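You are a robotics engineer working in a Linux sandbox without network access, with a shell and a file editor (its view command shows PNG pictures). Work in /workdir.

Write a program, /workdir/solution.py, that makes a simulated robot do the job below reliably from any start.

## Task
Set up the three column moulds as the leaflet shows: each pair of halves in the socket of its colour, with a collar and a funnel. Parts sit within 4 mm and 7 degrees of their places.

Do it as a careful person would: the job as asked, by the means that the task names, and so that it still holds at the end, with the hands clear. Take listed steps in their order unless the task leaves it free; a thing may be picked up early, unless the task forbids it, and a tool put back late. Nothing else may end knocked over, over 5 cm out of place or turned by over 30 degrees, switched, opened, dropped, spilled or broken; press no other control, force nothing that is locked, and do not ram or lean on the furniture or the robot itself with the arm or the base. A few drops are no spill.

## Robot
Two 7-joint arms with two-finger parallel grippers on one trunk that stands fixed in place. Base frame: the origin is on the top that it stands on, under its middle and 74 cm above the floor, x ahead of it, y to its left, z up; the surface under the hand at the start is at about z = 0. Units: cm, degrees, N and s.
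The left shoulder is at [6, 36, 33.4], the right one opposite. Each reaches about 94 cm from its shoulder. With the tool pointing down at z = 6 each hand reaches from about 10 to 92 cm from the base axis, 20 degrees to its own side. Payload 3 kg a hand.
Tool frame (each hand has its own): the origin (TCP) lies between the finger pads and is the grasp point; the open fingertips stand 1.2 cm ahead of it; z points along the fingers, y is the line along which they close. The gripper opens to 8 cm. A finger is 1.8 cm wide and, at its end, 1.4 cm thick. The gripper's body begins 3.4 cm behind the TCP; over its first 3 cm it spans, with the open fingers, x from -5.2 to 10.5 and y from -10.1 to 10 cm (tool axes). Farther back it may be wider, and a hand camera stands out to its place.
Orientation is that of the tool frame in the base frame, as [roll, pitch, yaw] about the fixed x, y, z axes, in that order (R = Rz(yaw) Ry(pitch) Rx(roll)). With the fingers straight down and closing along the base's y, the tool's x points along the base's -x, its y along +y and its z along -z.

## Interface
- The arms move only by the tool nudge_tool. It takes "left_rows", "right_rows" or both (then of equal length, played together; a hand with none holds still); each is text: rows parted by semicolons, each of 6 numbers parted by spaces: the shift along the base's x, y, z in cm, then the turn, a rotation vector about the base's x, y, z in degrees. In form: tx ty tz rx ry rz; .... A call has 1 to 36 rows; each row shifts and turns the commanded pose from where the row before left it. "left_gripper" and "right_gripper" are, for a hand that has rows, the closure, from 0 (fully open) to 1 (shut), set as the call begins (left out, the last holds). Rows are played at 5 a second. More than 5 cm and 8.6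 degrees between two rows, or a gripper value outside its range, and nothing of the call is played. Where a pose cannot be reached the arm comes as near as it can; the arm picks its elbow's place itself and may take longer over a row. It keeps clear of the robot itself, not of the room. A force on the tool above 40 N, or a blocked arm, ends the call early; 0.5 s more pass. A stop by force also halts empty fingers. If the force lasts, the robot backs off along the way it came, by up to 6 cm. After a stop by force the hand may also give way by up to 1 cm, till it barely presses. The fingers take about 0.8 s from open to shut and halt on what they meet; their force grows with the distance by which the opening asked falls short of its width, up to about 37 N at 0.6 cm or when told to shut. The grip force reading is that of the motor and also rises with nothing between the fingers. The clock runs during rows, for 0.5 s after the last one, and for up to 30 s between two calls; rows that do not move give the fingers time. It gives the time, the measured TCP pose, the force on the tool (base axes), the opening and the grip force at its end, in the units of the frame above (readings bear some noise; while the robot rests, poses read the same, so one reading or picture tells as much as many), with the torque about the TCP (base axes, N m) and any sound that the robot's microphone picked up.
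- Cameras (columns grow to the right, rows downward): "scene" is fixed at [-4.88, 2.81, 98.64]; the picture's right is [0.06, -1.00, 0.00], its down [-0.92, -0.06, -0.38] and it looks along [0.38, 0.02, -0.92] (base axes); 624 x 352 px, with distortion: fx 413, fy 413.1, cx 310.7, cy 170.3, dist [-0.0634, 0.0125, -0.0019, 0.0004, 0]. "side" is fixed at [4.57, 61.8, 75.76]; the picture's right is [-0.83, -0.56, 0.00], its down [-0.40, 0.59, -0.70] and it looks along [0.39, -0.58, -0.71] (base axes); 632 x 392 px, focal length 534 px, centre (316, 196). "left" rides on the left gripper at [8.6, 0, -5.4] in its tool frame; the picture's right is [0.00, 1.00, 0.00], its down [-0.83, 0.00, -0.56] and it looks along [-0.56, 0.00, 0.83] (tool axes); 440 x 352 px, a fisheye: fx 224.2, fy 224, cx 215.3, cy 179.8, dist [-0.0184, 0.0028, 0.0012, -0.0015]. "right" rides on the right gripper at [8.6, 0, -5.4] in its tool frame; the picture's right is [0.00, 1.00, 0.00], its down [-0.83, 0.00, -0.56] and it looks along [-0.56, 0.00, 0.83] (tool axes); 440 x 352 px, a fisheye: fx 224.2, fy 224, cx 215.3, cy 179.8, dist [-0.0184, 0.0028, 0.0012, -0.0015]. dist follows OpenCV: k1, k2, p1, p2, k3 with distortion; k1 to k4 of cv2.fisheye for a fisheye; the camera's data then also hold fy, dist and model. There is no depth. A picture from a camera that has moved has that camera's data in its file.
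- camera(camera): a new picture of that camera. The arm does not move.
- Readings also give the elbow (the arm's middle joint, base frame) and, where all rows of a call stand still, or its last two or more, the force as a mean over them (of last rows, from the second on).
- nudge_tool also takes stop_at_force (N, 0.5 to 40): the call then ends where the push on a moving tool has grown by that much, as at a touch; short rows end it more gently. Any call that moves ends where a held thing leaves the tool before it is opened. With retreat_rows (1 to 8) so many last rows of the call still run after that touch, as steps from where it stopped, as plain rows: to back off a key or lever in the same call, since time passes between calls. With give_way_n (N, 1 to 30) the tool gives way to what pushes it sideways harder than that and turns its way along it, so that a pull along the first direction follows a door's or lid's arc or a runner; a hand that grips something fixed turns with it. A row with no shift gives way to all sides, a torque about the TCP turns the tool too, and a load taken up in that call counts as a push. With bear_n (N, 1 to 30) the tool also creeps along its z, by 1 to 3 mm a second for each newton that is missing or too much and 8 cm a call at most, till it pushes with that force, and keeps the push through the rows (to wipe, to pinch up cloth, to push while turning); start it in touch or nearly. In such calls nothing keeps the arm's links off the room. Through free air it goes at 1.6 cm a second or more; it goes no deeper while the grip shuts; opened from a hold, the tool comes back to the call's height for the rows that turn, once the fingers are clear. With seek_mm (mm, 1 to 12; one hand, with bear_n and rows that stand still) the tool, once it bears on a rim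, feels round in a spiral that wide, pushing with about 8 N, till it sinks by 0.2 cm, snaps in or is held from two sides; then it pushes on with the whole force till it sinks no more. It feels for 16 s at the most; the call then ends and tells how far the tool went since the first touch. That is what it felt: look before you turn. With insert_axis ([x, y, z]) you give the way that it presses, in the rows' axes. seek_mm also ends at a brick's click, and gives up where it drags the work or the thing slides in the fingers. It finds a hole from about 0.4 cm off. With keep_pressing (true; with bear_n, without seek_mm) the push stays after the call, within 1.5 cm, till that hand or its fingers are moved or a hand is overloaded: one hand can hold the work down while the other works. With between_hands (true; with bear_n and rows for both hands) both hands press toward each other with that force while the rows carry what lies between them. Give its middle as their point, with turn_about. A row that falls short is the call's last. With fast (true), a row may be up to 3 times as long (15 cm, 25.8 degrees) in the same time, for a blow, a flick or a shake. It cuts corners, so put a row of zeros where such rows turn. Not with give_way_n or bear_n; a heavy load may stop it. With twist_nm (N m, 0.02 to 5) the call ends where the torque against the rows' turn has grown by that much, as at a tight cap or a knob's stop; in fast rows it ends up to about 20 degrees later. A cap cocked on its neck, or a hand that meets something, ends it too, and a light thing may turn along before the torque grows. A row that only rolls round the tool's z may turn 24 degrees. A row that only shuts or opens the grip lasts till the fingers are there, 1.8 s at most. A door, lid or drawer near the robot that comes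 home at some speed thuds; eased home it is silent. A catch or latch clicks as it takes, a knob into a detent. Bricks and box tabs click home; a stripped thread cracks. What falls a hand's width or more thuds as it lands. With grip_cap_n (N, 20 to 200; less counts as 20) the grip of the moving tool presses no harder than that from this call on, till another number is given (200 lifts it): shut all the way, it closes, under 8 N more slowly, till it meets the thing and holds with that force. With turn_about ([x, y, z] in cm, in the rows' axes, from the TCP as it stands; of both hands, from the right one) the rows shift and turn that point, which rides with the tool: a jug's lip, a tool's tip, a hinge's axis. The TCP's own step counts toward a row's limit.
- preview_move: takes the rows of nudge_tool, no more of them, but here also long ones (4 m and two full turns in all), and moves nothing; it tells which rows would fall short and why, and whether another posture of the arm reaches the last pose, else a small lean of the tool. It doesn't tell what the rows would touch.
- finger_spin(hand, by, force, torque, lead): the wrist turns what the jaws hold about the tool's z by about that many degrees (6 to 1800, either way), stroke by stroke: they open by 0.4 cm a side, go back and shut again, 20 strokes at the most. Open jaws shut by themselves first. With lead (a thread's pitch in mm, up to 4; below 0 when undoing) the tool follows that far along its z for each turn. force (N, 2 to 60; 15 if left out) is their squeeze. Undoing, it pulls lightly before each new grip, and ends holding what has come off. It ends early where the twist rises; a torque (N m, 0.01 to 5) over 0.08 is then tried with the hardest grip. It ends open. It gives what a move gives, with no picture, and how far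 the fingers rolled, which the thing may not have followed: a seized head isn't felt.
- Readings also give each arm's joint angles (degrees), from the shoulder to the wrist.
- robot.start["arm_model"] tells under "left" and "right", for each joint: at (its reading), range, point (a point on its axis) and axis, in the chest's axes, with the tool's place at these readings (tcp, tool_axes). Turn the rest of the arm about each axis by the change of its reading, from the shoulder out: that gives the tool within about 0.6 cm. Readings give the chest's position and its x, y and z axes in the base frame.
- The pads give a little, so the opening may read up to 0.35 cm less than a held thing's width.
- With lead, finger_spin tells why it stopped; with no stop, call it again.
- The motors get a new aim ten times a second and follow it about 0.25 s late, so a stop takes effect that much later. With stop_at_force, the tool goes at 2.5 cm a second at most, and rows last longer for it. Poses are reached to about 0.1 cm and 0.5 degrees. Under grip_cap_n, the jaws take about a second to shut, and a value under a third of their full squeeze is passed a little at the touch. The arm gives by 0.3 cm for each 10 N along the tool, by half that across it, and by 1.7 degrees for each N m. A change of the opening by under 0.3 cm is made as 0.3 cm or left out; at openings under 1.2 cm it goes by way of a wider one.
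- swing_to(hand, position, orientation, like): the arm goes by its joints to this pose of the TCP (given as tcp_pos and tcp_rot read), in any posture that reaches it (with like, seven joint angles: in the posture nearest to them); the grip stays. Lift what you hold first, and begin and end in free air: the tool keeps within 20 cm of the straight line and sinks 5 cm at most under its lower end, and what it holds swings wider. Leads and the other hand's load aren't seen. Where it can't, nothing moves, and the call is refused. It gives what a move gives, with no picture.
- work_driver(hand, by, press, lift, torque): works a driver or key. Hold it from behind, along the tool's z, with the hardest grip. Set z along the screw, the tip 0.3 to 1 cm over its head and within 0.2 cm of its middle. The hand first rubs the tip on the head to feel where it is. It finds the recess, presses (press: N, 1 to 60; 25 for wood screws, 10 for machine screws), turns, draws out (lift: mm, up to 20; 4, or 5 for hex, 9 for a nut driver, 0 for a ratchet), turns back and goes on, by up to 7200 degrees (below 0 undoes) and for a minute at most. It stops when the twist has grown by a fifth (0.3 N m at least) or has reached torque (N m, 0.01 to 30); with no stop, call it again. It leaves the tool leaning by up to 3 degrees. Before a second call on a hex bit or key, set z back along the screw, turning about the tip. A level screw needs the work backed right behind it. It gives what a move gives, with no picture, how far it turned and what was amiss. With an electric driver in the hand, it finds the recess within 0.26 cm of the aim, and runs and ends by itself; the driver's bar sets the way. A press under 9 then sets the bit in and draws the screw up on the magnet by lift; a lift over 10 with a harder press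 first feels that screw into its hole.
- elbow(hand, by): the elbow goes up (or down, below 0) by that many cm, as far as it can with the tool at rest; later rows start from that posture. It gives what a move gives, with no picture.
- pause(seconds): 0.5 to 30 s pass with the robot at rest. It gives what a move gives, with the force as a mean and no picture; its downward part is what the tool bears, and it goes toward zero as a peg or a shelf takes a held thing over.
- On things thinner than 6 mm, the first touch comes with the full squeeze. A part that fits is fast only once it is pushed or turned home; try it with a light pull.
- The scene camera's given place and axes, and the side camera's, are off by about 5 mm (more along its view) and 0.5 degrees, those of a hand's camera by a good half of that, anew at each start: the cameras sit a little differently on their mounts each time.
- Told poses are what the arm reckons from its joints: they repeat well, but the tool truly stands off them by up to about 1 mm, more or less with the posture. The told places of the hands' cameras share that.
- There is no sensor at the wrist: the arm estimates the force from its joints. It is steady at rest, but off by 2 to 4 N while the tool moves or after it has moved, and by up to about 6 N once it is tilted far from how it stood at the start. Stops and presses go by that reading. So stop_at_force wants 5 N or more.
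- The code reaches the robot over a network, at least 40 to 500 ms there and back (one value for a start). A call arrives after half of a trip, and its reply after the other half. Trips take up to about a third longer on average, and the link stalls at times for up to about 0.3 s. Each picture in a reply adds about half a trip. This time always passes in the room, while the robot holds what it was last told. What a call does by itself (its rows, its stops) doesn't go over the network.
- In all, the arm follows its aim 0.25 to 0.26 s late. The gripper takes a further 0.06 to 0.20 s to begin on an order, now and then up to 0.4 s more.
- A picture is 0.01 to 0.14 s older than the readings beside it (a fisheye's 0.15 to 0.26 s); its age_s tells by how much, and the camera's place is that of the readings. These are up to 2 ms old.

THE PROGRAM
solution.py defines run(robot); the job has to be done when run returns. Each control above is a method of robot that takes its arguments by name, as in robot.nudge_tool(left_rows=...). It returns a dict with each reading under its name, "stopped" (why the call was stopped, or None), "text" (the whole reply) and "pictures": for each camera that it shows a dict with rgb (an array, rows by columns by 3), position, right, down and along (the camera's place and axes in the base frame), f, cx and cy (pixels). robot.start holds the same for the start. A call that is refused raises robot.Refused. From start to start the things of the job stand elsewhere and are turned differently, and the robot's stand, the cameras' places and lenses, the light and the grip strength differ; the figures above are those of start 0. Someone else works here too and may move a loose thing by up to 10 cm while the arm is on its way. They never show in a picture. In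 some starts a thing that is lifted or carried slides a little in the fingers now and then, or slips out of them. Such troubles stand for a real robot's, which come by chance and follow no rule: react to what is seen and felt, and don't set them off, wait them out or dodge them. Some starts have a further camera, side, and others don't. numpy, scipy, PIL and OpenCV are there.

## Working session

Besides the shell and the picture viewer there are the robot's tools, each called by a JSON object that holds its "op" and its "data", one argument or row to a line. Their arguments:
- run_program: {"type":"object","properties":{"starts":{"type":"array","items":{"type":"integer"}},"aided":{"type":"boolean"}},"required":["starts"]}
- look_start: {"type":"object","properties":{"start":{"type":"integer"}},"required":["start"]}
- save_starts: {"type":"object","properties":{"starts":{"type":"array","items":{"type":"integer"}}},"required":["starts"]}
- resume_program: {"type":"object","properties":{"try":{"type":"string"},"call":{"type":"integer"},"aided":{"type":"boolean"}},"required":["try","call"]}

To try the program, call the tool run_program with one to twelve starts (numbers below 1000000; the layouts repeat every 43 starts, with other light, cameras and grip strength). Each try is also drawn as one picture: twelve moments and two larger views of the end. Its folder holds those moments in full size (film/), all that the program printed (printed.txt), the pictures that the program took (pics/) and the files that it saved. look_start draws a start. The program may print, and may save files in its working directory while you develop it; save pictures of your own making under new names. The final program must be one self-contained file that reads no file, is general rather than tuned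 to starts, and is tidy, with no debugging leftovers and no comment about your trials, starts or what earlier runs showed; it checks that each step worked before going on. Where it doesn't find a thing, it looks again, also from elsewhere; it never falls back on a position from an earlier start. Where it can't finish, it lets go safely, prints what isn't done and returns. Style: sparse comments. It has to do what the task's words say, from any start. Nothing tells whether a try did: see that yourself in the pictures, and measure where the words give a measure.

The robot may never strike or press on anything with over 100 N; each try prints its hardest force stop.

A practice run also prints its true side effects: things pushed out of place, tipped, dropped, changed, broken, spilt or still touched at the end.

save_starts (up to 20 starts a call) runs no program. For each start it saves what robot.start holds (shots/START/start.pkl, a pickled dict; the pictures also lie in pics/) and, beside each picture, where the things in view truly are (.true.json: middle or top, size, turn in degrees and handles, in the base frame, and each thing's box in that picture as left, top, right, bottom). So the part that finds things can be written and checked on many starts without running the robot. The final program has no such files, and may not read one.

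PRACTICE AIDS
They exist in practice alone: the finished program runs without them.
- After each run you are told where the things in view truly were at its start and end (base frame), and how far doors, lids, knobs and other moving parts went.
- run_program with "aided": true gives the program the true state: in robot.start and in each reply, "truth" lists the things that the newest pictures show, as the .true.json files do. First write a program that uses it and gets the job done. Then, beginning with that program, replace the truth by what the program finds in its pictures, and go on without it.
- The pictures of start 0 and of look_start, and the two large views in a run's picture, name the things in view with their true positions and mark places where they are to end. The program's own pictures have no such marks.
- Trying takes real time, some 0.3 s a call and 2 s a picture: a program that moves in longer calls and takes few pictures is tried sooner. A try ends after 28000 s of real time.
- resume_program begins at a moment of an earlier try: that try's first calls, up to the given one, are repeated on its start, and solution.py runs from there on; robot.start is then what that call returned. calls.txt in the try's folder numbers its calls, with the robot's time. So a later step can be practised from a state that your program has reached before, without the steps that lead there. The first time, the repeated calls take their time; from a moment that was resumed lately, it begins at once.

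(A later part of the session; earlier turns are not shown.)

```bash
cd /workdir; cat src/k_plan.py
```

```text
# ---------------------------------------------------------------- planning

# seat: the column that the part goes to, or None where it is only set aside.
Goal = namedtuple("Goal", "cost T seat")
Pick = namedtuple("Pick", "hand part grasp")
# The ways in which a part can be set on the table, with their costs.
RESTS = {"half": [(0, pose((0, 0, 5.5))), (22, pose((0, 0, 0.9), (90, 0, 0))), (22, pose((0, 0, 0.9), (-90, 0, 0)))],
         "collar": [(0, pose((0, 0, 0.8))), (0, pose((0, 0, 0.8), (180, 0, 0)))],
         "funnel": [(0, pose((0, 0, 2.25)))]
                   + [(cost, pose((0, 0, z), (lean, 0, 0)) @ spin("z", a))
                      for cost, z, lean in ((8, 1.85, 64), (14, 2.4, 88)) for a in range(0, 360, 30)]}


def tilt_cost(down):
    """For a tool whose z axis points down by this much."""
    lean = np.degrees(np.arccos(np.clip(down, -1, 1)))
    return np.where(lean < 56, (lean / 20) ** 2, np.inf)


def heading_of(part):
    axis = part.T[:, 2] if part.kind == "funnel" else min(part.T.T[:2], key=lambda axis: abs(axis[2]))
    return np.degrees(np.arctan2(axis[1], axis[0]))


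def free_pinches(part):
    """Grasps, fit only for setting it aside, where the pads meet the part squarely as it lies."""
    shape = MESHES[part.kind, part.colour]
    points = apply(part.T, np.vstack([shape.skin, shape.edges.points]))
    closings = heading_of(part) + np.arange(0, 180, 15)
    for closing, lean, roll in itertools.product(closings, (0, 20, -20, 35, -35, 50, -50), (0, 20, -20)):
        tools = spin("z", closing - 90) @ spin("x", roll) @ pinch((0, 0, 0), 90, lean)
        across = spin("z", closing + 90)[:3, 0]
        lowest = max(points[:, 2].min(), 0) + tip_depth(lean) + 0.25
        places = [part.T[:3, 3] * (1, 1, 0) + across * a + (0, 0, z)
                  for a in np.arange(-2, 2.1, 0.5) for z in np.arange(lowest, points[:, 2].max() + 1, 0.6)[-5:]]
        x, y, z = np.moveaxis((points - np.array(places).reshape(-1, 1, 3)) @ tools[0, :3, :3], -1, 0)
        pad, finger = (abs(x) < 0.65) & (abs(z - 0.2) < 0.75), (abs(x) < 0.95) & (z < 1.25)
        (high, low), (most, least) = ((np.where(on, y, -9).max(1), np.where(on, y, 9).min(1)) for on in (pad, finger))
        for i in np.flatnonzero((most - high < 0.1) & (low - least < 0.1) & (abs(high - low - 3.5) < 2)):
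            width, middle = most[i] - least[i], places[i] + tools[0, :3, 1] * (most[i] + least[i]) / 2
            for tool in displaced(tools, middle):
                yield Grasp(10 + abs(lean) / 12 + abs(roll) / 4, np.linalg.solve(part.T, tool), width, width + 0.9, False)


def shoves(part):
    for heading, closing, lean in itertools.product(range(0, 360, 15), range(0, 180, 15), (0, 25, -25)):
        along = spin("z", heading_of(part) + heading)[:3, 0]
        cost = np.abs(np.sin(np.radians([2 * heading, 2 * closing]))) @ (5, 2) + abs(lean) / 12
        tools = pinch((*part.T[:2, 3], tip_depth(lean) + 0.3), heading_of(part) + closing, lean)
        while box_gap(placed(tools[0], finger_boxes(0)), part.solids()) < 0.4:
            tools = displaced(tools, -0.3 * along)
        for tool, distance in itertools.product(np.linalg.solve(part.T, tools), (3, 6, 9, 13)):
            yield Grasp(cost + distance / 3, tool, 0, 0, False, distance * along)


def clear_of(part, T, tool):
    """The tool pose, drawn back square to its closing line till the fingertips are a little above a part at T."""
    height = max(mesh_heights(part, T)[1] - height_range(placed(tool, finger_boxes(5)[::3]))[0] + 1, 0.5)
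    back = (0, 0, 1) - tool[:3, 1] * tool[2, 1]
    return displaced(tool, back * height / back[2])


def clearance_cost(part, T, grasp, solids):
    """How tight it is for the hand to come down to a part at T, and to shut and open there."""
    tool = T @ grasp.tool
    if point_gap(apply(T, MESHES[part.kind, part.colour].edges.points), placed(tool, HAND_BODY)).min() < 0.4:
        return np.inf
    clear = clear_of(part, T, tool)
    way = [tool, *line(tool, clear, 1), *(raised(clear, height) for height in (2, 5, 9))]
    fingers, gaps = finger_boxes(grasp.opening) + finger_boxes(grasp.width - 0.3)[::3], []
    for boxes, least, obstacles in ((fingers, 0.08, solids + FINGER_ZONES), (HAND_BODY, 0.45, solids)):
        gaps.append(box_gap([b for at in way for b in placed(at, boxes)], obstacles) - least)
        if gaps[-1] < 0:
            return np.inf
    return 5 * max(0.4 - gaps[0], 0) + 3 * max(1.2 - gaps[1], 0)


def way_down(world, pick, T):
    """The tool poses by which the hand comes down from free air to a part at T."""
    tool = T @ pick.grasp.tool
    clear = clear_of(pick.part, T, tool)
    return np.array([raised(clear, max(world.hover(tool, pick.part, T) - clear[2, 3], 0.5)), clear, tool])


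def cheapest(candidates):
    """Yields (cost, item) from the cheapest on. A candidate is (cost, item, further costs worked out on demand)."""
    queue = [(cost, index, item, more) for index, (cost, item, more) in enumerate(candidates) if np.isfinite(cost)]
    heapq.heapify(queue)
    while queue:
        cost, index, item, more = heapq.heappop(queue)
        extra = next(more, None)
        if extra is None:
            yield cost, item
        elif np.isfinite(extra):
            heapq.heappush(queue, (cost + extra, index, item, more))


class Planner:
    """Chooses the hand, the part, the grasp and the goal of one carry. shunned: (hand, tool pose) of failed tries."""

    def __init__(self, world, body, shunned):
        self.world, self.body, self.shunned, self.known = world, body, shunned, {}
        self.joints = {hand: body.joints(hand) for hand in HANDS}
        self.spaces = {hand: world.work_space(hand) for hand in HANDS}

    def remembered(self, function, *arguments):
        key = (function.__name__,) + tuple(np.round(a, 2).tobytes() if isinstance(a, np.ndarray) else id(a)
                                           for a in arguments)
            self.known[key] = function(*arguments), arguments
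        return self.known[key][0]

    def room(self, part, grasp, T):
        return clearance_cost(part, T, grasp, self.world.solids(part))

    def reach(self, hand, way):
        failures = sum(h == hand and np.dot(apart(T, way[-1]), (1, 0.1)) < 2 for h, T in self.shunned)
        return self.spaces[hand].entry(way, self.joints[hand])[0] + 5 * failures - 1.5

    def costs_at(self, pick, T):
        hand, part, grasp = pick
        yield self.remembered(self.room, part, grasp, T)
        yield self.remembered(self.reach, hand, way_down(self.world, pick, T))

    def costs_to(self, pick, goal):
        yield from self.costs_at(pick, goal.T)
        if not goal.seat:
            later = self.remembered(self.at_turn, pick.part, 0)
            yield later.remembered(later.onward, pick.part, goal.T)

    def at_turn(self, part, which):
        """A planner for the time of the first (0) or last (-1) step that may use the part."""
        steps = self.world.steps_for(part)
        return Planner(self.world.foreseen(steps[which]), self.body, self.shunned) if steps else self

    def hemmed_in(self, part, T):
        """Whether there is hardly a plain way to take the part from T."""
        picks = (Pick(hand, part, grasp) for grasp in GRASPS[part.kind] for hand in HANDS
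                 if np.isfinite(tilt_cost(-T[2] @ grasp.tool[:, 2])))
        usable = (pick for pick in picks if all(np.isfinite(cost) for cost in self.costs_at(pick, T)))
        return len(list(itertools.islice(usable, 6))) < 6

    def final_picks(self, part):
        """(cost, pick) for the grasps that are fit to seat the part; those known to reach its seat cost least."""
        def costs(pick):
            yield (self.goal_for(pick, goals) or [np.inf])[0]

        goals = [goal for step in self.world.steps_for(part)[:1] for goal in self.seat_goals(*step)]
        picks = [Pick(hand, part, grasp) for hand in HANDS for grasp in GRASPS[part.kind] if grasp.fits]
        best = list(itertools.islice(cheapest((pick.grasp.cost, pick, costs(pick)) for pick in picks), 24))
        return ([(min(cost - best[0][0], 12), pick) for cost, pick in best]
                + [(36 + tilt_cost(abs(pick.grasp.tool[2, 2])) / 2, pick) for pick in picks])

    def onward(self, part, T):
        """How awkward it is to take the part up again from T, to seat it or at least to set it upright."""
        picks = [(cost + tilt_cost(-T[2] @ pick.grasp.tool[:, 2]), pick, self.costs_at(pick, T))
                 for cost, pick in self.remembered(self.final_picks, part)]
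        found = cheapest(sorted(picks, key=lambda entry: entry[0])[:40])
        return np.clip(next(found, [np.inf])[0] / 2 - 3, 0, 35)

    def goal_for(self, pick, goals):
        """(cost, goal) of the best of the goals for this grasp, or None."""
        goals = [goal for goal in goals if pick.grasp.fits or not goal.seat]
        poses = np.array([goal.T for goal in goals]).reshape(-1, 4, 4)
        costs = tilt_cost(-poses[:, 2] @ pick.grasp.tool[:, 2]) + apart(pick.part.T, poses)[1] / 180 if goals else ()
        found = cheapest((goal.cost + cost, goal, self.costs_to(pick, goal)) for goal, cost in zip(goals, costs))
        return next(found, None)

    def pick_for(self, parts, goals):
        """(cost, pick) of the best way to take one of the parts so that it can go to one of the goals, or None."""
        if not goals:
            return None
        ups, costs = np.array([goal.T[2] for goal in goals]), np.array([goal.cost for goal in goals])
        picks, plans = [], []
        for part in parts:
            grasps = GRASPS[part.kind]
            for grasp in [g for g in grasps if g.fits] if goals[0].seat else grasps + list(free_pinches(part)):
                ahead = (costs + tilt_cost(-ups @ grasp.tool[:, 2])).min()
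                cost = grasp.cost + tilt_cost(-part.T[2] @ grasp.tool[:, 2]) + ahead
                for pick in (Pick(hand, part, grasp) for hand in HANDS):
                    parked = travel(self.joints[pick.hand], PARK) < 10
                    picks.append((cost + 1.5 * parked, (pick, ahead), self.costs_at(pick, part.T)))
        for cost, (pick, ahead) in itertools.islice(cheapest(picks), 400 if goals[0].seat else 80):
            if len(plans) > 11 or any(total < cost + 0.5 for total, _ in plans):
                break
            best = self.goal_for(pick, goals)
            plans += [(cost - ahead + best[0], pick)] if best else []
        return min(plans, key=lambda plan: plan[0], default=None)

    def pick_to_move(self, part):
        return self.pick_for([part], self.rest_goals(part, part.T))

    def pick_to_shove(self, part):
        """(cost, pick) of the best way to push a part along the table to where it can be taken, or None."""
        def costs(pick):
            way = line(part.T, displaced(part.T, pick.grasp.shove), 1.5)
            yield np.inf if box_gap([b for T in way for b in placed(T, SOLIDS[part.kind])], others) < -0.1 else 0
            for T in (part.T, *way[::-2]):
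                yield from (cost / 2 for cost in self.costs_at(pick, T))
            yield 30 * self.remembered(self.hemmed_in, part, way[-1])

        others = solids_of(thing for thing in self.world.things if thing is not part) + FEET
        grasps = shoves(part) if mesh_heights(part, part.T)[0] < 0.4 else ()
        picks = [Pick(hand, part, grasp) for grasp in grasps for hand in HANDS]
        return next(cheapest((pick.grasp.cost, pick, costs(pick)) for pick in picks), None)

    def seat_goals(self, kind, colour):
        taken, stand = [part.T for part in self.world.seated(kind, colour)], self.world.one("stand")
        return [Goal(0, T, colour) for T in (seats(kind, colour, stand) if stand else ())
                if all(apart(T, other)[0] > 0.9 for other in taken)]

    def rest_goals(self, part, T):
        """Places on the table for the part, in its own ways of resting or else turned as it lay at T."""
        others, goals = solids_of(t for t in self.world.things if t is not part), []
        as_it_lay = displaced(T, (*-T[:2, 3], -mesh_heights(part, T)[0]))
        rests = RESTS[part.kind] + [(26, as_it_lay)]
        for rank, spot in enumerate(self.world.free_spots(part.T[:3, 3])):
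            for turned in pose(spot, np.outer(np.arange(0, 360, 30), (0, 0, 1))):
                for cost, T in rests:
                    if point_gap(apply(turned @ T, CORNERS * EXTENT[part.kind]), others).min() > 2:
                        goals.append(Goal(cost + rank / 2, turned @ T, None))
        return goals
```

```bash
cd /workdir; cat src/a_head.py src/c_things.py src/e_body.py src/j_world.py
```

```text
"""Sets up three column moulds: the pairs of halves in their sockets, then the collars, then the funnels.

Lengths are in cm, angles in degrees, poses are 4 x 4 matrices in the base frame.
"""
import copy
import heapq
import itertools
from collections import Counter, namedtuple

import cv2
import numpy as np
from scipy.ndimage import uniform_filter
from scipy.spatial.transform import Rotation

HANDS = ("left", "right")
COLOURS = ("green", "yellow", "purple")


class Setback(Exception):
    """A step did not work out; it is worth looking again and retrying."""


# ---------------------------------------------------------------- geometry

def pose(shift=(0, 0, 0), turn=(0, 0, 0)):
    shift, turn = np.broadcast_arrays(np.asarray(shift, float), np.asarray(turn, float))
    T = np.zeros(shift.shape[:-1] + (4, 4))
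    R = Rotation.from_rotvec(np.radians(turn).reshape(-1, 3)).as_matrix()
    T[..., :3, :3], T[..., :3, 3], T[..., 3, 3] = R.reshape(shift.shape + (3,)), shift, 1
    return T


def spin(axis, angle):
    return pose(turn=np.multiply.outer(angle, np.eye(3)["xyz".index(axis)]))


def raised(T, height):
    return pose((0, 0, height)) @ T


def apply(T, points):
    return points @ np.swapaxes(T[..., :3, :3], -1, -2) + T[..., None, :3, 3]


def unit(v):
    return v / (np.linalg.norm(v, axis=-1, keepdims=True) + 1e-12)


def difference(A, B):
    """The shift and the turn (base axes) that take A to B."""
    R = B[..., :3, :3] @ np.swapaxes(A[..., :3, :3], -1, -2)
    turn = Rotation.from_matrix(R.reshape(-1, 3, 3)).as_rotvec(degrees=True).reshape(R.shape[:-1])
    return B[..., :3, 3] - A[..., :3, 3], turn


def apart(A, B):
    shift, turn = difference(A, B)
    return np.linalg.norm(shift, axis=-1), np.linalg.norm(turn, axis=-1)


def displaced(T, shift, turn=(0, 0, 0)):
    """T shifted, and turned about its own origin, in base axes."""
    out = pose(turn=turn) @ T
    out[..., :3, 3] = T[..., :3, 3]
    return pose(shift) @ out


def line(A, B, step=3.0):
    shift, turn = difference(A, B)
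    count = int(max(np.linalg.norm(shift), np.linalg.norm(turn) / 3) / step) + 1
    t = np.arange(1, count + 1)[:, None] / count
    return list(displaced(A, t * shift, t * turn))


def lean_of(T):
    """Angle between the z axis of T and the vertical."""
    return np.degrees(np.arccos(np.clip(abs(T[..., 2, 2]), 0, 1)))


def levelled(T):
    up = T[:3, 2] * np.sign(T[2, 2])
    return displaced(T, (0, 0, 0), unit(np.cross(up, (0, 0, 1))) * lean_of(T))


def grid(*axes):
    return np.array(list(itertools.product(*(np.atleast_1d(axis) for axis in axes))), float)


def box(x, y, z, frame=np.eye(4)):
    """A box from its ranges, as (pose, half sizes)."""
    ranges = np.array([r if isinstance(r, tuple) else (-r, r) for r in (x, y, z)], float)
    return frame @ pose(ranges.mean(1)), np.ptp(ranges, axis=1) / 2


def placed(T, boxes):
    return [(T @ frame, half) for frame, half in boxes]


def stacked(boxes):
    return np.array([b[0] for b in boxes]), np.array([b[1] for b in boxes])


def box_gap(first, second):
    """Least separation between two sets of boxes; below zero where they overlap."""
    if not first or not second:
        return np.inf
    (A, a), (B, b) = stacked(first), stacked(second)
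    local = np.abs(np.einsum("jkl,ijk->ijl", B[:, :3, :3], A[:, None, :3, 3] - B[:, :3, 3]))
    rough = (local - b).max(2) - np.linalg.norm(a, axis=1)[:, None]
    i, j = np.nonzero(rough < 4)
    if not len(i):
        return rough.min()
    Ra, Rb = np.swapaxes(A[i, :3, :3], 1, 2), np.swapaxes(B[j, :3, :3], 1, 2)
    axes = np.concatenate([Ra, Rb, unit(np.cross(Ra[:, :, None], Rb[:, None]).reshape(-1, 9, 3))], 1)
    span = np.abs(np.einsum("nak,nk->na", axes, A[i, :3, 3] - B[j, :3, 3]))
    for R, half in ((Ra, a[i]), (Rb, b[j])):
        span -= (np.abs(axes @ np.swapaxes(R, 1, 2)) * half[:, None]).sum(2)
    span[np.linalg.norm(axes, axis=2) < 0.9] = -np.inf
    return span.max(1).min()


def point_gap(points, boxes):
    """Distance from each point to the nearest of the boxes."""
    out = np.full(points.shape[:-1], np.inf)
    for frame, half in boxes:
        d = np.abs((points - frame[:3, 3]) @ frame[:3, :3]) - half
        out = np.minimum(out, np.linalg.norm(np.maximum(d, 0), axis=-1))
    return out


def height_range(boxes):
    frames, half = stacked(boxes)
    reach = (np.abs(frames[:, 2, :3]) * half).sum(1)
    return (frames[:, 2, 3] - reach).min(), (frames[:, 2, 3] + reach).max()


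# ---------------------------------------------------------------- the things

SOCKET_X = dict(zip(COLOURS, (-8.5, 0, 8.5)))
SOCKET_FLOOR, STAND_TOP = 1.2, 3.4
SEAT_HEIGHT = {"half": SOCKET_FLOOR + 5.5, "collar": SOCKET_FLOOR + 10, "funnel": SOCKET_FLOOR + 12}
LEAFLET_FACE = pose((0, -9.65, 0), (-28, 0, 0))


def disc(radius, z):
    return [box(radius, 0.42 * radius, z, spin("z", a)) for a in (0, 45, 90, 135)]


# A part's origin is its middle, a fixture's lies on the table. A half's groove faces its -y.
SOLIDS = {
    "half": [box(2.2, 0.9, (-5.5, 3.7)), box(2, (-0.9, 0.7), (3.7, 5.5))],
    "collar": [box(2.55, (1.7, 2.15), 0.8, spin("z", a)) for a in (0, 180)]
              + [box((2.1, 2.55), 2.15, 0.8, spin("z", a)) for a in (0, 180)],
    "funnel": disc(2.35, (0.5, 2.25)) + disc(1.75, (-0.7, 0.5)) + [box(0.65, 0.65, (-2.25, -0.7))],
    "stand": [box(13, 5, (0, STAND_TOP))],
    "rack": [box(7.5, 8.5, (0, 2.8))],
    "tray": [box(7.5, 10, (0, 1.6))],
    "leaflet": [box(21, (0, 10), (0, 30), LEAFLET_FACE), box(90, (12, 40), (0, 150))],
}
EXTENT = {"half": (2.2, 0.9, 5.5), "collar": (2.55, 2.15, 0.8), "funnel": (2.35, 2.35, 2.25)}
TABLE = box(200, 200, (-10, 0))
CORNERS = np.array(list(itertools.product((-1, 1), repeat=3)))


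class Thing:
    def __init__(self, kind, colour, T, seat=None):
        self.kind, self.colour, self.T, self.seat, self.score = kind, colour, T, seat, 0

    def __str__(self):
        return f"{self.colour} half" if self.kind == "half" else self.kind

    def solids(self):
        return placed(self.T, SOLIDS[self.kind])


def solids_of(things):
    return [solid for thing in things for solid in thing.solids()]


def seats(kind, colour, stand):
    """The poses in which a part of this kind is in place on the column of this colour."""
    middle = stand.T @ pose((SOCKET_X[colour], 0, SEAT_HEIGHT[kind]))
    if kind == "half":
        return list(middle @ spin("z", np.array([0, 180])) @ pose((0, 0.9, 0)))
    if kind == "collar":
        return [middle @ spin("z", a) @ spin("x", b) for a in (0, 180) for b in (0, 180)]
    return list(middle @ spin("z", np.arange(0, 360, 30)))


# ---------------------------------------------------------------- grasps

# tool: its pose in the part's frame; fits: whether the part can be seated from this grasp;
# shove: the shift by which shut fingers push a part that they cannot get round.
Grasp = namedtuple("Grasp", "cost tool width opening fits shove", defaults=[None])
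LEANS = (0, 10, -10, 20, -20, 30, -30, 40, -40, 50, -50)


def pinch(point, closing, lean):
    """Both tool poses that close along the level direction closing and lean about it."""
    return pose(point) @ spin("z", closing - 90) @ spin("y", lean) @ DOWN @ spin("z", np.array([0, 180]))


def tip_depth(lean):
    return 1.2 * np.cos(np.radians(lean)) + 0.9 * abs(np.sin(np.radians(lean)))


def half_grasps():
    for lean in LEANS:
        for y in (0.2, 0.55, 0.9):
            for cost, z, width in ((0, 3.2, 4.4), (1.5, 3.85 + tip_depth(lean), 4.0)):
                for tool in pinch((0, y, z), 0, lean):
                    yield Grasp(cost + y * 2 + abs(lean) / 12, tool, width, width + 1, True)
        for x in (1.5, -1.5):
            for cost, y, z, width in ((5, 0, 3.2, 1.8), (6.5, -0.1, 3.85 + tip_depth(lean), 1.6)):
                for tool in pinch((x, y, z), 90, lean):
                    yield Grasp(cost + abs(lean) / 12, tool, width, width + 1.1, True)
    for lean in (45, 60, 90, -45, -60, -90):
        for y, z in itertools.product((0.5, 0.8, -0.5, -0.8), (2.6, 0)):
            for tool in pinch((0, y, z), 0, lean):
                yield Grasp(6, tool, 4.4, 5.4, z > 0)
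    for lean, side, z in itertools.product((45, 60, 90), (1, -1), (2.5, 0)):
        for tool in pinch((1.7 * side, 0, z), 90, lean * side):
            yield Grasp(8, tool, 1.8, 3, False)


def collar_grasps():
    for lean, flip in itertools.product(LEANS, spin("x", np.array([0, 180]))):
        z = tip_depth(lean) - 0.6
        for closing, width in ((90, 4.3), (0, 5.1)):
            for cost, along, up in ((0, 0, 0), (1.5, 0, 0.5), (3, 1.1, 0), (3, -1.1, 0), (4, 1.1, 0.5), (4, -1.1, 0.5)):
                for tool in pinch((along * (closing == 90), along * (closing == 0), z + up), closing, lean):
                    yield Grasp(cost + abs(lean) / 8, flip @ tool, width, width + 0.9, True)
        for closing, wall in ((0, 2.325), (90, 1.925), (180, 2.325), (270, 1.925)):
            for tool in spin("z", closing) @ pinch((wall, 0, z), 0, lean):
                yield Grasp(5 + abs(lean) / 8, flip @ tool, 0.45, 1.4, False)


def funnel_grasps():
    for closing, lean in itertools.product(range(0, 180, 30), LEANS + (60, -60, 90, -90, 120, -120, 150, -150)):
        for tool in pinch((0, 0, 1.7), closing, lean):
            yield Grasp(abs(lean) / 12, tool, 4.65, 5.7, abs(lean) <= 60)


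GRASPS = {"half": list(half_grasps()), "collar": list(collar_grasps()), "funnel": list(funnel_grasps())}

# ---------------------------------------------------------------- moving

class Body:
    """The robot's controls, in terms of poses and postures."""

    def __init__(self, robot):
        self.robot, self.state = robot, robot.start
        self.rng = np.random.default_rng(0)

    def tool(self, hand):
        T = pose(self.state[hand + "_tcp_pos"])
        T[:3, :3] = Rotation.from_euler("xyz", self.state[hand + "_tcp_rot"], degrees=True).as_matrix()
        return T

    def joints(self, hand):
        return np.array(self.state[hand + "_joint angles"], float)

    def opening(self, hand):
        return self.state[hand + "_finger_gap"]

    def rows(self, hand, targets, step):
        path = [self.tool(hand)]
        for target in targets:
            path += line(path[-1], target, step)
        return [" ".join(f"{v:.4f}" for v in np.r_[difference(a, b)]) for a, b in itertools.pairwise(path)]

    def play(self, hand, rows, **options):
        """Plays the rows; tells why they were cut short, or None."""
        for first in range(0, len(rows), 36):
            self.state = self.robot.nudge_tool(**{hand + "_rows": ";".join(rows[first:first + 36])}, **options)
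            if self.state["stopped"]:
                return self.state["stopped"]
        return None

    def arrived(self, hand, target, within=0.6):
        distance, angle = apart(self.tool(hand), target)
        return distance < within and angle < 3

    def move(self, hand, *targets, step=2.5):
        stopped = self.play(hand, self.rows(hand, targets, step))
        if stopped or not self.arrived(hand, targets[-1]):
            raise Setback(f"the {hand} hand did not get there: {stopped or 'it fell short'}")

    def feel(self, hand, *targets, step=0.15, force=6):
        """Moves slowly, till a touch; tells whether there was one."""
        return bool(self.play(hand, self.rows(hand, targets, step), stop_at_force=force))

    def grip(self, hand, opening):
        self.play(hand, ["0 0 0 0 0 0"] * 3, **{hand + "_gripper": float(np.clip(1 - opening / 8, 0, 1))})

    def picture(self, hand):
        self.state = self.robot.pause(seconds=0.5)
        return self.robot.camera(camera=hand)["pictures"][hand]

    def hop(self, hand, q):
        T = tool_at(hand, q)
        angles = Rotation.from_matrix(T[:3, :3]).as_euler("xyz", degrees=True)
        try:
            self.state = self.robot.swing_to(hand=hand, position=T[:3, 3].tolist(), orientation=angles.tolist(),
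                                             like=q.tolist())
        except self.robot.Refused:
            self.move(hand, *tool_at(hand, np.linspace(self.joints(hand), q, 9)[1:]))
        if self.state["stopped"]:
            raise Setback(f"the {hand} arm was stopped: {self.state['stopped']}")

    def swing(self, hand, goal, space, load=()):
        """Goes to the posture goal by short joint moves."""
        routes = (space.route(self.joints(hand), goal, load, self.rng) for _ in range(3))
        route = next((route for route in routes if route), None)
        if route is None:
            raise Setback(f"no clear way for the {hand} arm")
        for via in route:
            start = self.joints(hand)
            for q in np.linspace(start, via, int(np.abs((via - start) * JOINT_WEIGHT).max() / 45) + 2)[1:]:
                self.hop(hand, q)

# ---------------------------------------------------------------- what is known of the table

STEPS = [(kind, colour) for kind in ("half", "collar", "funnel") for colour in COLOURS]
FIXTURES = ("stand", "leaflet", "tray", "rack")
SURE = {"half": 0.42, "collar": 0.56, "funnel": 0.52, **dict.fromkeys(FIXTURES, 0.35)}
WALL = box((62, 90), 90, (0, 150))
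UNKNOWN_HEIGHT, HALF_HEIGHT = 27, 12.2


class World:
    def __init__(self):
        self.things, self.held, self.hints, self.overview = [], None, [], []

    def one(self, kind):
        return next((thing for thing in self.things if thing.kind == kind), None)

    def loose(self):
        return [thing for thing in self.things if thing.kind in EXTENT and not thing.seat]

    def seated(self, kind, colour):
        return [thing for thing in self.things if thing.kind == kind and thing.seat == colour]

    def undone(self):
        return [step for step in STEPS if len(self.seated(*step)) < 1 + (step[0] == "half")]

    def steps_for(self, part):
        return [(kind, colour) for kind, colour in self.undone() if kind == part.kind and part.colour in (None, colour)]

    def foreseen(self, step):
        """The table as it will be when the step's turn comes."""
        earlier, later = self.undone()[:self.undone().index(step)], copy.copy(self)
        used = [part for part in self.loose() if set(self.steps_for(part)) <= set(earlier)]
        later.things = [thing for thing in self.things if thing not in used]
        for kind, colour in earlier if self.one("stand") else ():
            for T in seats(kind, colour, self.one("stand"))[:1 + (kind == "half")]:
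                later.things.append(Thing(kind, colour if kind == "half" else None, T, colour))
        return later

    def missing(self):
        known = Counter((thing.kind, thing.colour) for thing in self.things + [self.held] if thing)
        return Counter({**{(kind, None): 1 for kind in FIXTURES}, **PART_COUNT}) - known

    def solids(self, *but):
        return [TABLE] + solids_of(thing for thing in self.things if thing not in but)

    def tall(self):
        return self.one("leaflet").solids() if self.one("leaflet") else [WALL]

    def top(self, but=None):
        if not self.one("leaflet"):
            return UNKNOWN_HEIGHT
        tops = [height_range(t.solids())[1] for t in self.things if t is not but and t.kind != "leaflet"]
        return max(tops + [HALF_HEIGHT if self.missing() else STAND_TOP])

    def work_space(self, hand):
        standing = [(t.T, np.array(EXTENT[t.kind])) for t in self.things
                    if t.kind in EXTENT and height_range(t.solids())[1] > 5.5]
        return Space(hand, PARK, self.tall() + standing, 5)

    def hover(self, tool, part, T):
        """The height to which the tool must rise till the hand and a part that it holds at T clear all else."""
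        low, high = height_range(placed(T, SOLIDS[part.kind]))
        lowest = height_range(placed(tool, HAND_BODY + finger_boxes(8)))[0] - 1
        return tool[2, 3] + max(self.top(part) - min(low, lowest), high - lowest) + 2.7

    def judge(self, part):
        """Notes the column, if any, on which the part is in its place."""
        part.seat = None
        for colour in ([part.colour] if part.colour else COLOURS) if self.one("stand") else ():
            distance, angle = apart(np.array(seats(part.kind, colour, self.one("stand"))), part.T)
            if part.kind == "funnel":
                angle = np.degrees(np.arccos(part.T[2, 2].clip(-1, 1)))
            if ((distance < 0.36) & (angle < 5)).any():
                part.seat = colour

    def shift_seated(self, before):
        for part in self.things:
            if part.seat:
                part.T = self.one("stand").T @ np.linalg.solve(before, part.T)

    def follow(self, thing, views):
        """Fits the thing anew; tells whether the views still show it there."""
        others, before = self.things, thing.T
        if thing.kind in EXTENT:
            best_fit(thing, [before], views, others, (5, 3.5, 2.5, 1.5, 1.5))
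            settle(thing, views, others, before)
            if thing.score < SURE[thing.kind] + 0.1:
                kept, thing.T = (thing.score, thing.T), before
                polish(thing, views, others)
                settle(thing, views, others)
                if thing.score < kept[0] + 0.08:
                    thing.score, thing.T = kept
        else:
            fit(thing, views, others, UPRIGHT, (6, 4, 3, 2, 1.5))
            thing.score = agreement(thing, views, others)[0]
        if thing.score < SURE[thing.kind] - 0.1:
            thing.T = before
            if thing.kind in FIXTURES or presence(thing, views, others) < 0.65:
                return False
        if thing.kind == "stand":
            self.shift_seated(before)
        elif thing.kind in EXTENT:
            self.judge(thing)
        return True

    def track(self, part, views):
        """Corrects a seated part's pose a little; tells whether the views, as far as they show it, agree."""
        before = part.T
        fit(part, views, self.things, (0.1, 0.1, 0.01, 0.15, 0.15, 0.3))
        if agreement(part, views, self.things)[0] < 0.25 or apart(before, part.T)[0] > 0.4:
            part.T = before
        return presence(part, views, self.things) > 0.3

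    def covered(self, part):
        above = {"half": "collar", "collar": "funnel"}.get(part.kind)
        return bool(part.seat and self.seated(above, part.seat))

    def displaced_things(self, view):
        """The things that the view ought to show well, and does not show where they were."""
        def gone(thing):
            if thing.kind in EXTENT:
                return not self.covered(thing) and presence(thing, [view], self.things) < 0.2
            copy, others = Thing(thing.kind, None, thing.T), [other for other in self.things if other is not thing]
            fit(copy, [view], others, (0.1, 0.1, 0.05, 0.5, 0.5, 1))
            score, count = agreement(copy, [view], others)
            return count > 45 and score < 0.15

        return [t for t in self.things if np.linalg.norm(t.T[:3, 3] - view.camera[:3, 3]) < 36 and gone(t)]

    def review(self, views, fixtures):
        """Drops the fixtures, or else the parts, that the views do not bear out."""
        for thing in [t for t in self.things[::-1] if (t.kind in FIXTURES) == fixtures]:
            near = best_views(views, thing.T[:3, 3], 5, 48)
            if len(near) > 1 and not self.covered(thing) and agreement(thing, near, self.things)[1] > 60:
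                steady = thing.seat and self.track(thing, near) and agreement(thing, near, self.things)[0] > SURE[thing.kind]
                if not steady and not self.follow(thing, near):
                    self.things.remove(thing)

    def find_fixtures(self, views, kinds):
        kinds = [kind for kind in kinds if not self.one(kind)]
        found = evidence(views, COLOURS + ("white", "wood")) if kinds else None
        for kind in kinds:
            fixture = find_fixture(kind, found, views, self.things)
            if fixture.score > SURE[kind]:
                self.things.append(fixture)

    def update(self, views):
        """Checks what is known against the views, and searches them for what is missing."""
        stand = self.one("stand")
        self.review(views, True)
        self.find_fixtures(views, FIXTURES)
        if stand and self.one("stand") not in (stand, None):
            self.shift_seated(stand.T)
        self.review(views, False)
        self.hints = []
        sorts = {sort: count for sort, count in self.missing().items() if sort[0] in EXTENT}
        materials = [colour or {"collar": "dark"}.get(kind, kind) for kind, colour in sorts]
        found = evidence(views, materials) if sorts else None
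        for ((kind, colour), count), material in zip(sorts.items(), materials):
            for part in find_parts(kind, colour, count, found[material], views, self.things)[:count]:
                if part.score > SURE[kind]:
                    self.judge(part)
                    self.things.append(part)
                else:
                    self.hints.append(part.T[:2, 3])

    def free_spots(self, near):
        """Places on the bare table with room round them, the handiest first."""
        spots = grid(np.arange(16, 45, 2), np.arange(-46, 47, 2), 0)
        room = point_gap(spots, solids_of(self.things) + FEET + FINGER_ZONES)
        cost = np.linalg.norm(spots - near * (1, 1, 0), axis=1) / 12 + np.maximum(11 - room, 0) / 1.5
        cost += np.linalg.norm(spots - (30, 0, 0), axis=1) / 12
        patch, chosen = grid(np.arange(-4, 5), np.arange(-4, 5), 0), []
        for spot in spots[[i for i in np.argsort(cost) if room[i] > 4]]:
            if len(chosen) < 8 and all(np.linalg.norm(spot - other) > 6 + len(chosen) for other in chosen):
                views = best_views(self.overview, spot, 5)
                if any(sample(v.likeness["table"], v.project(spot + patch)).mean() > 0.93 for v in views):
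                    chosen.append(spot)
        return chosen
```

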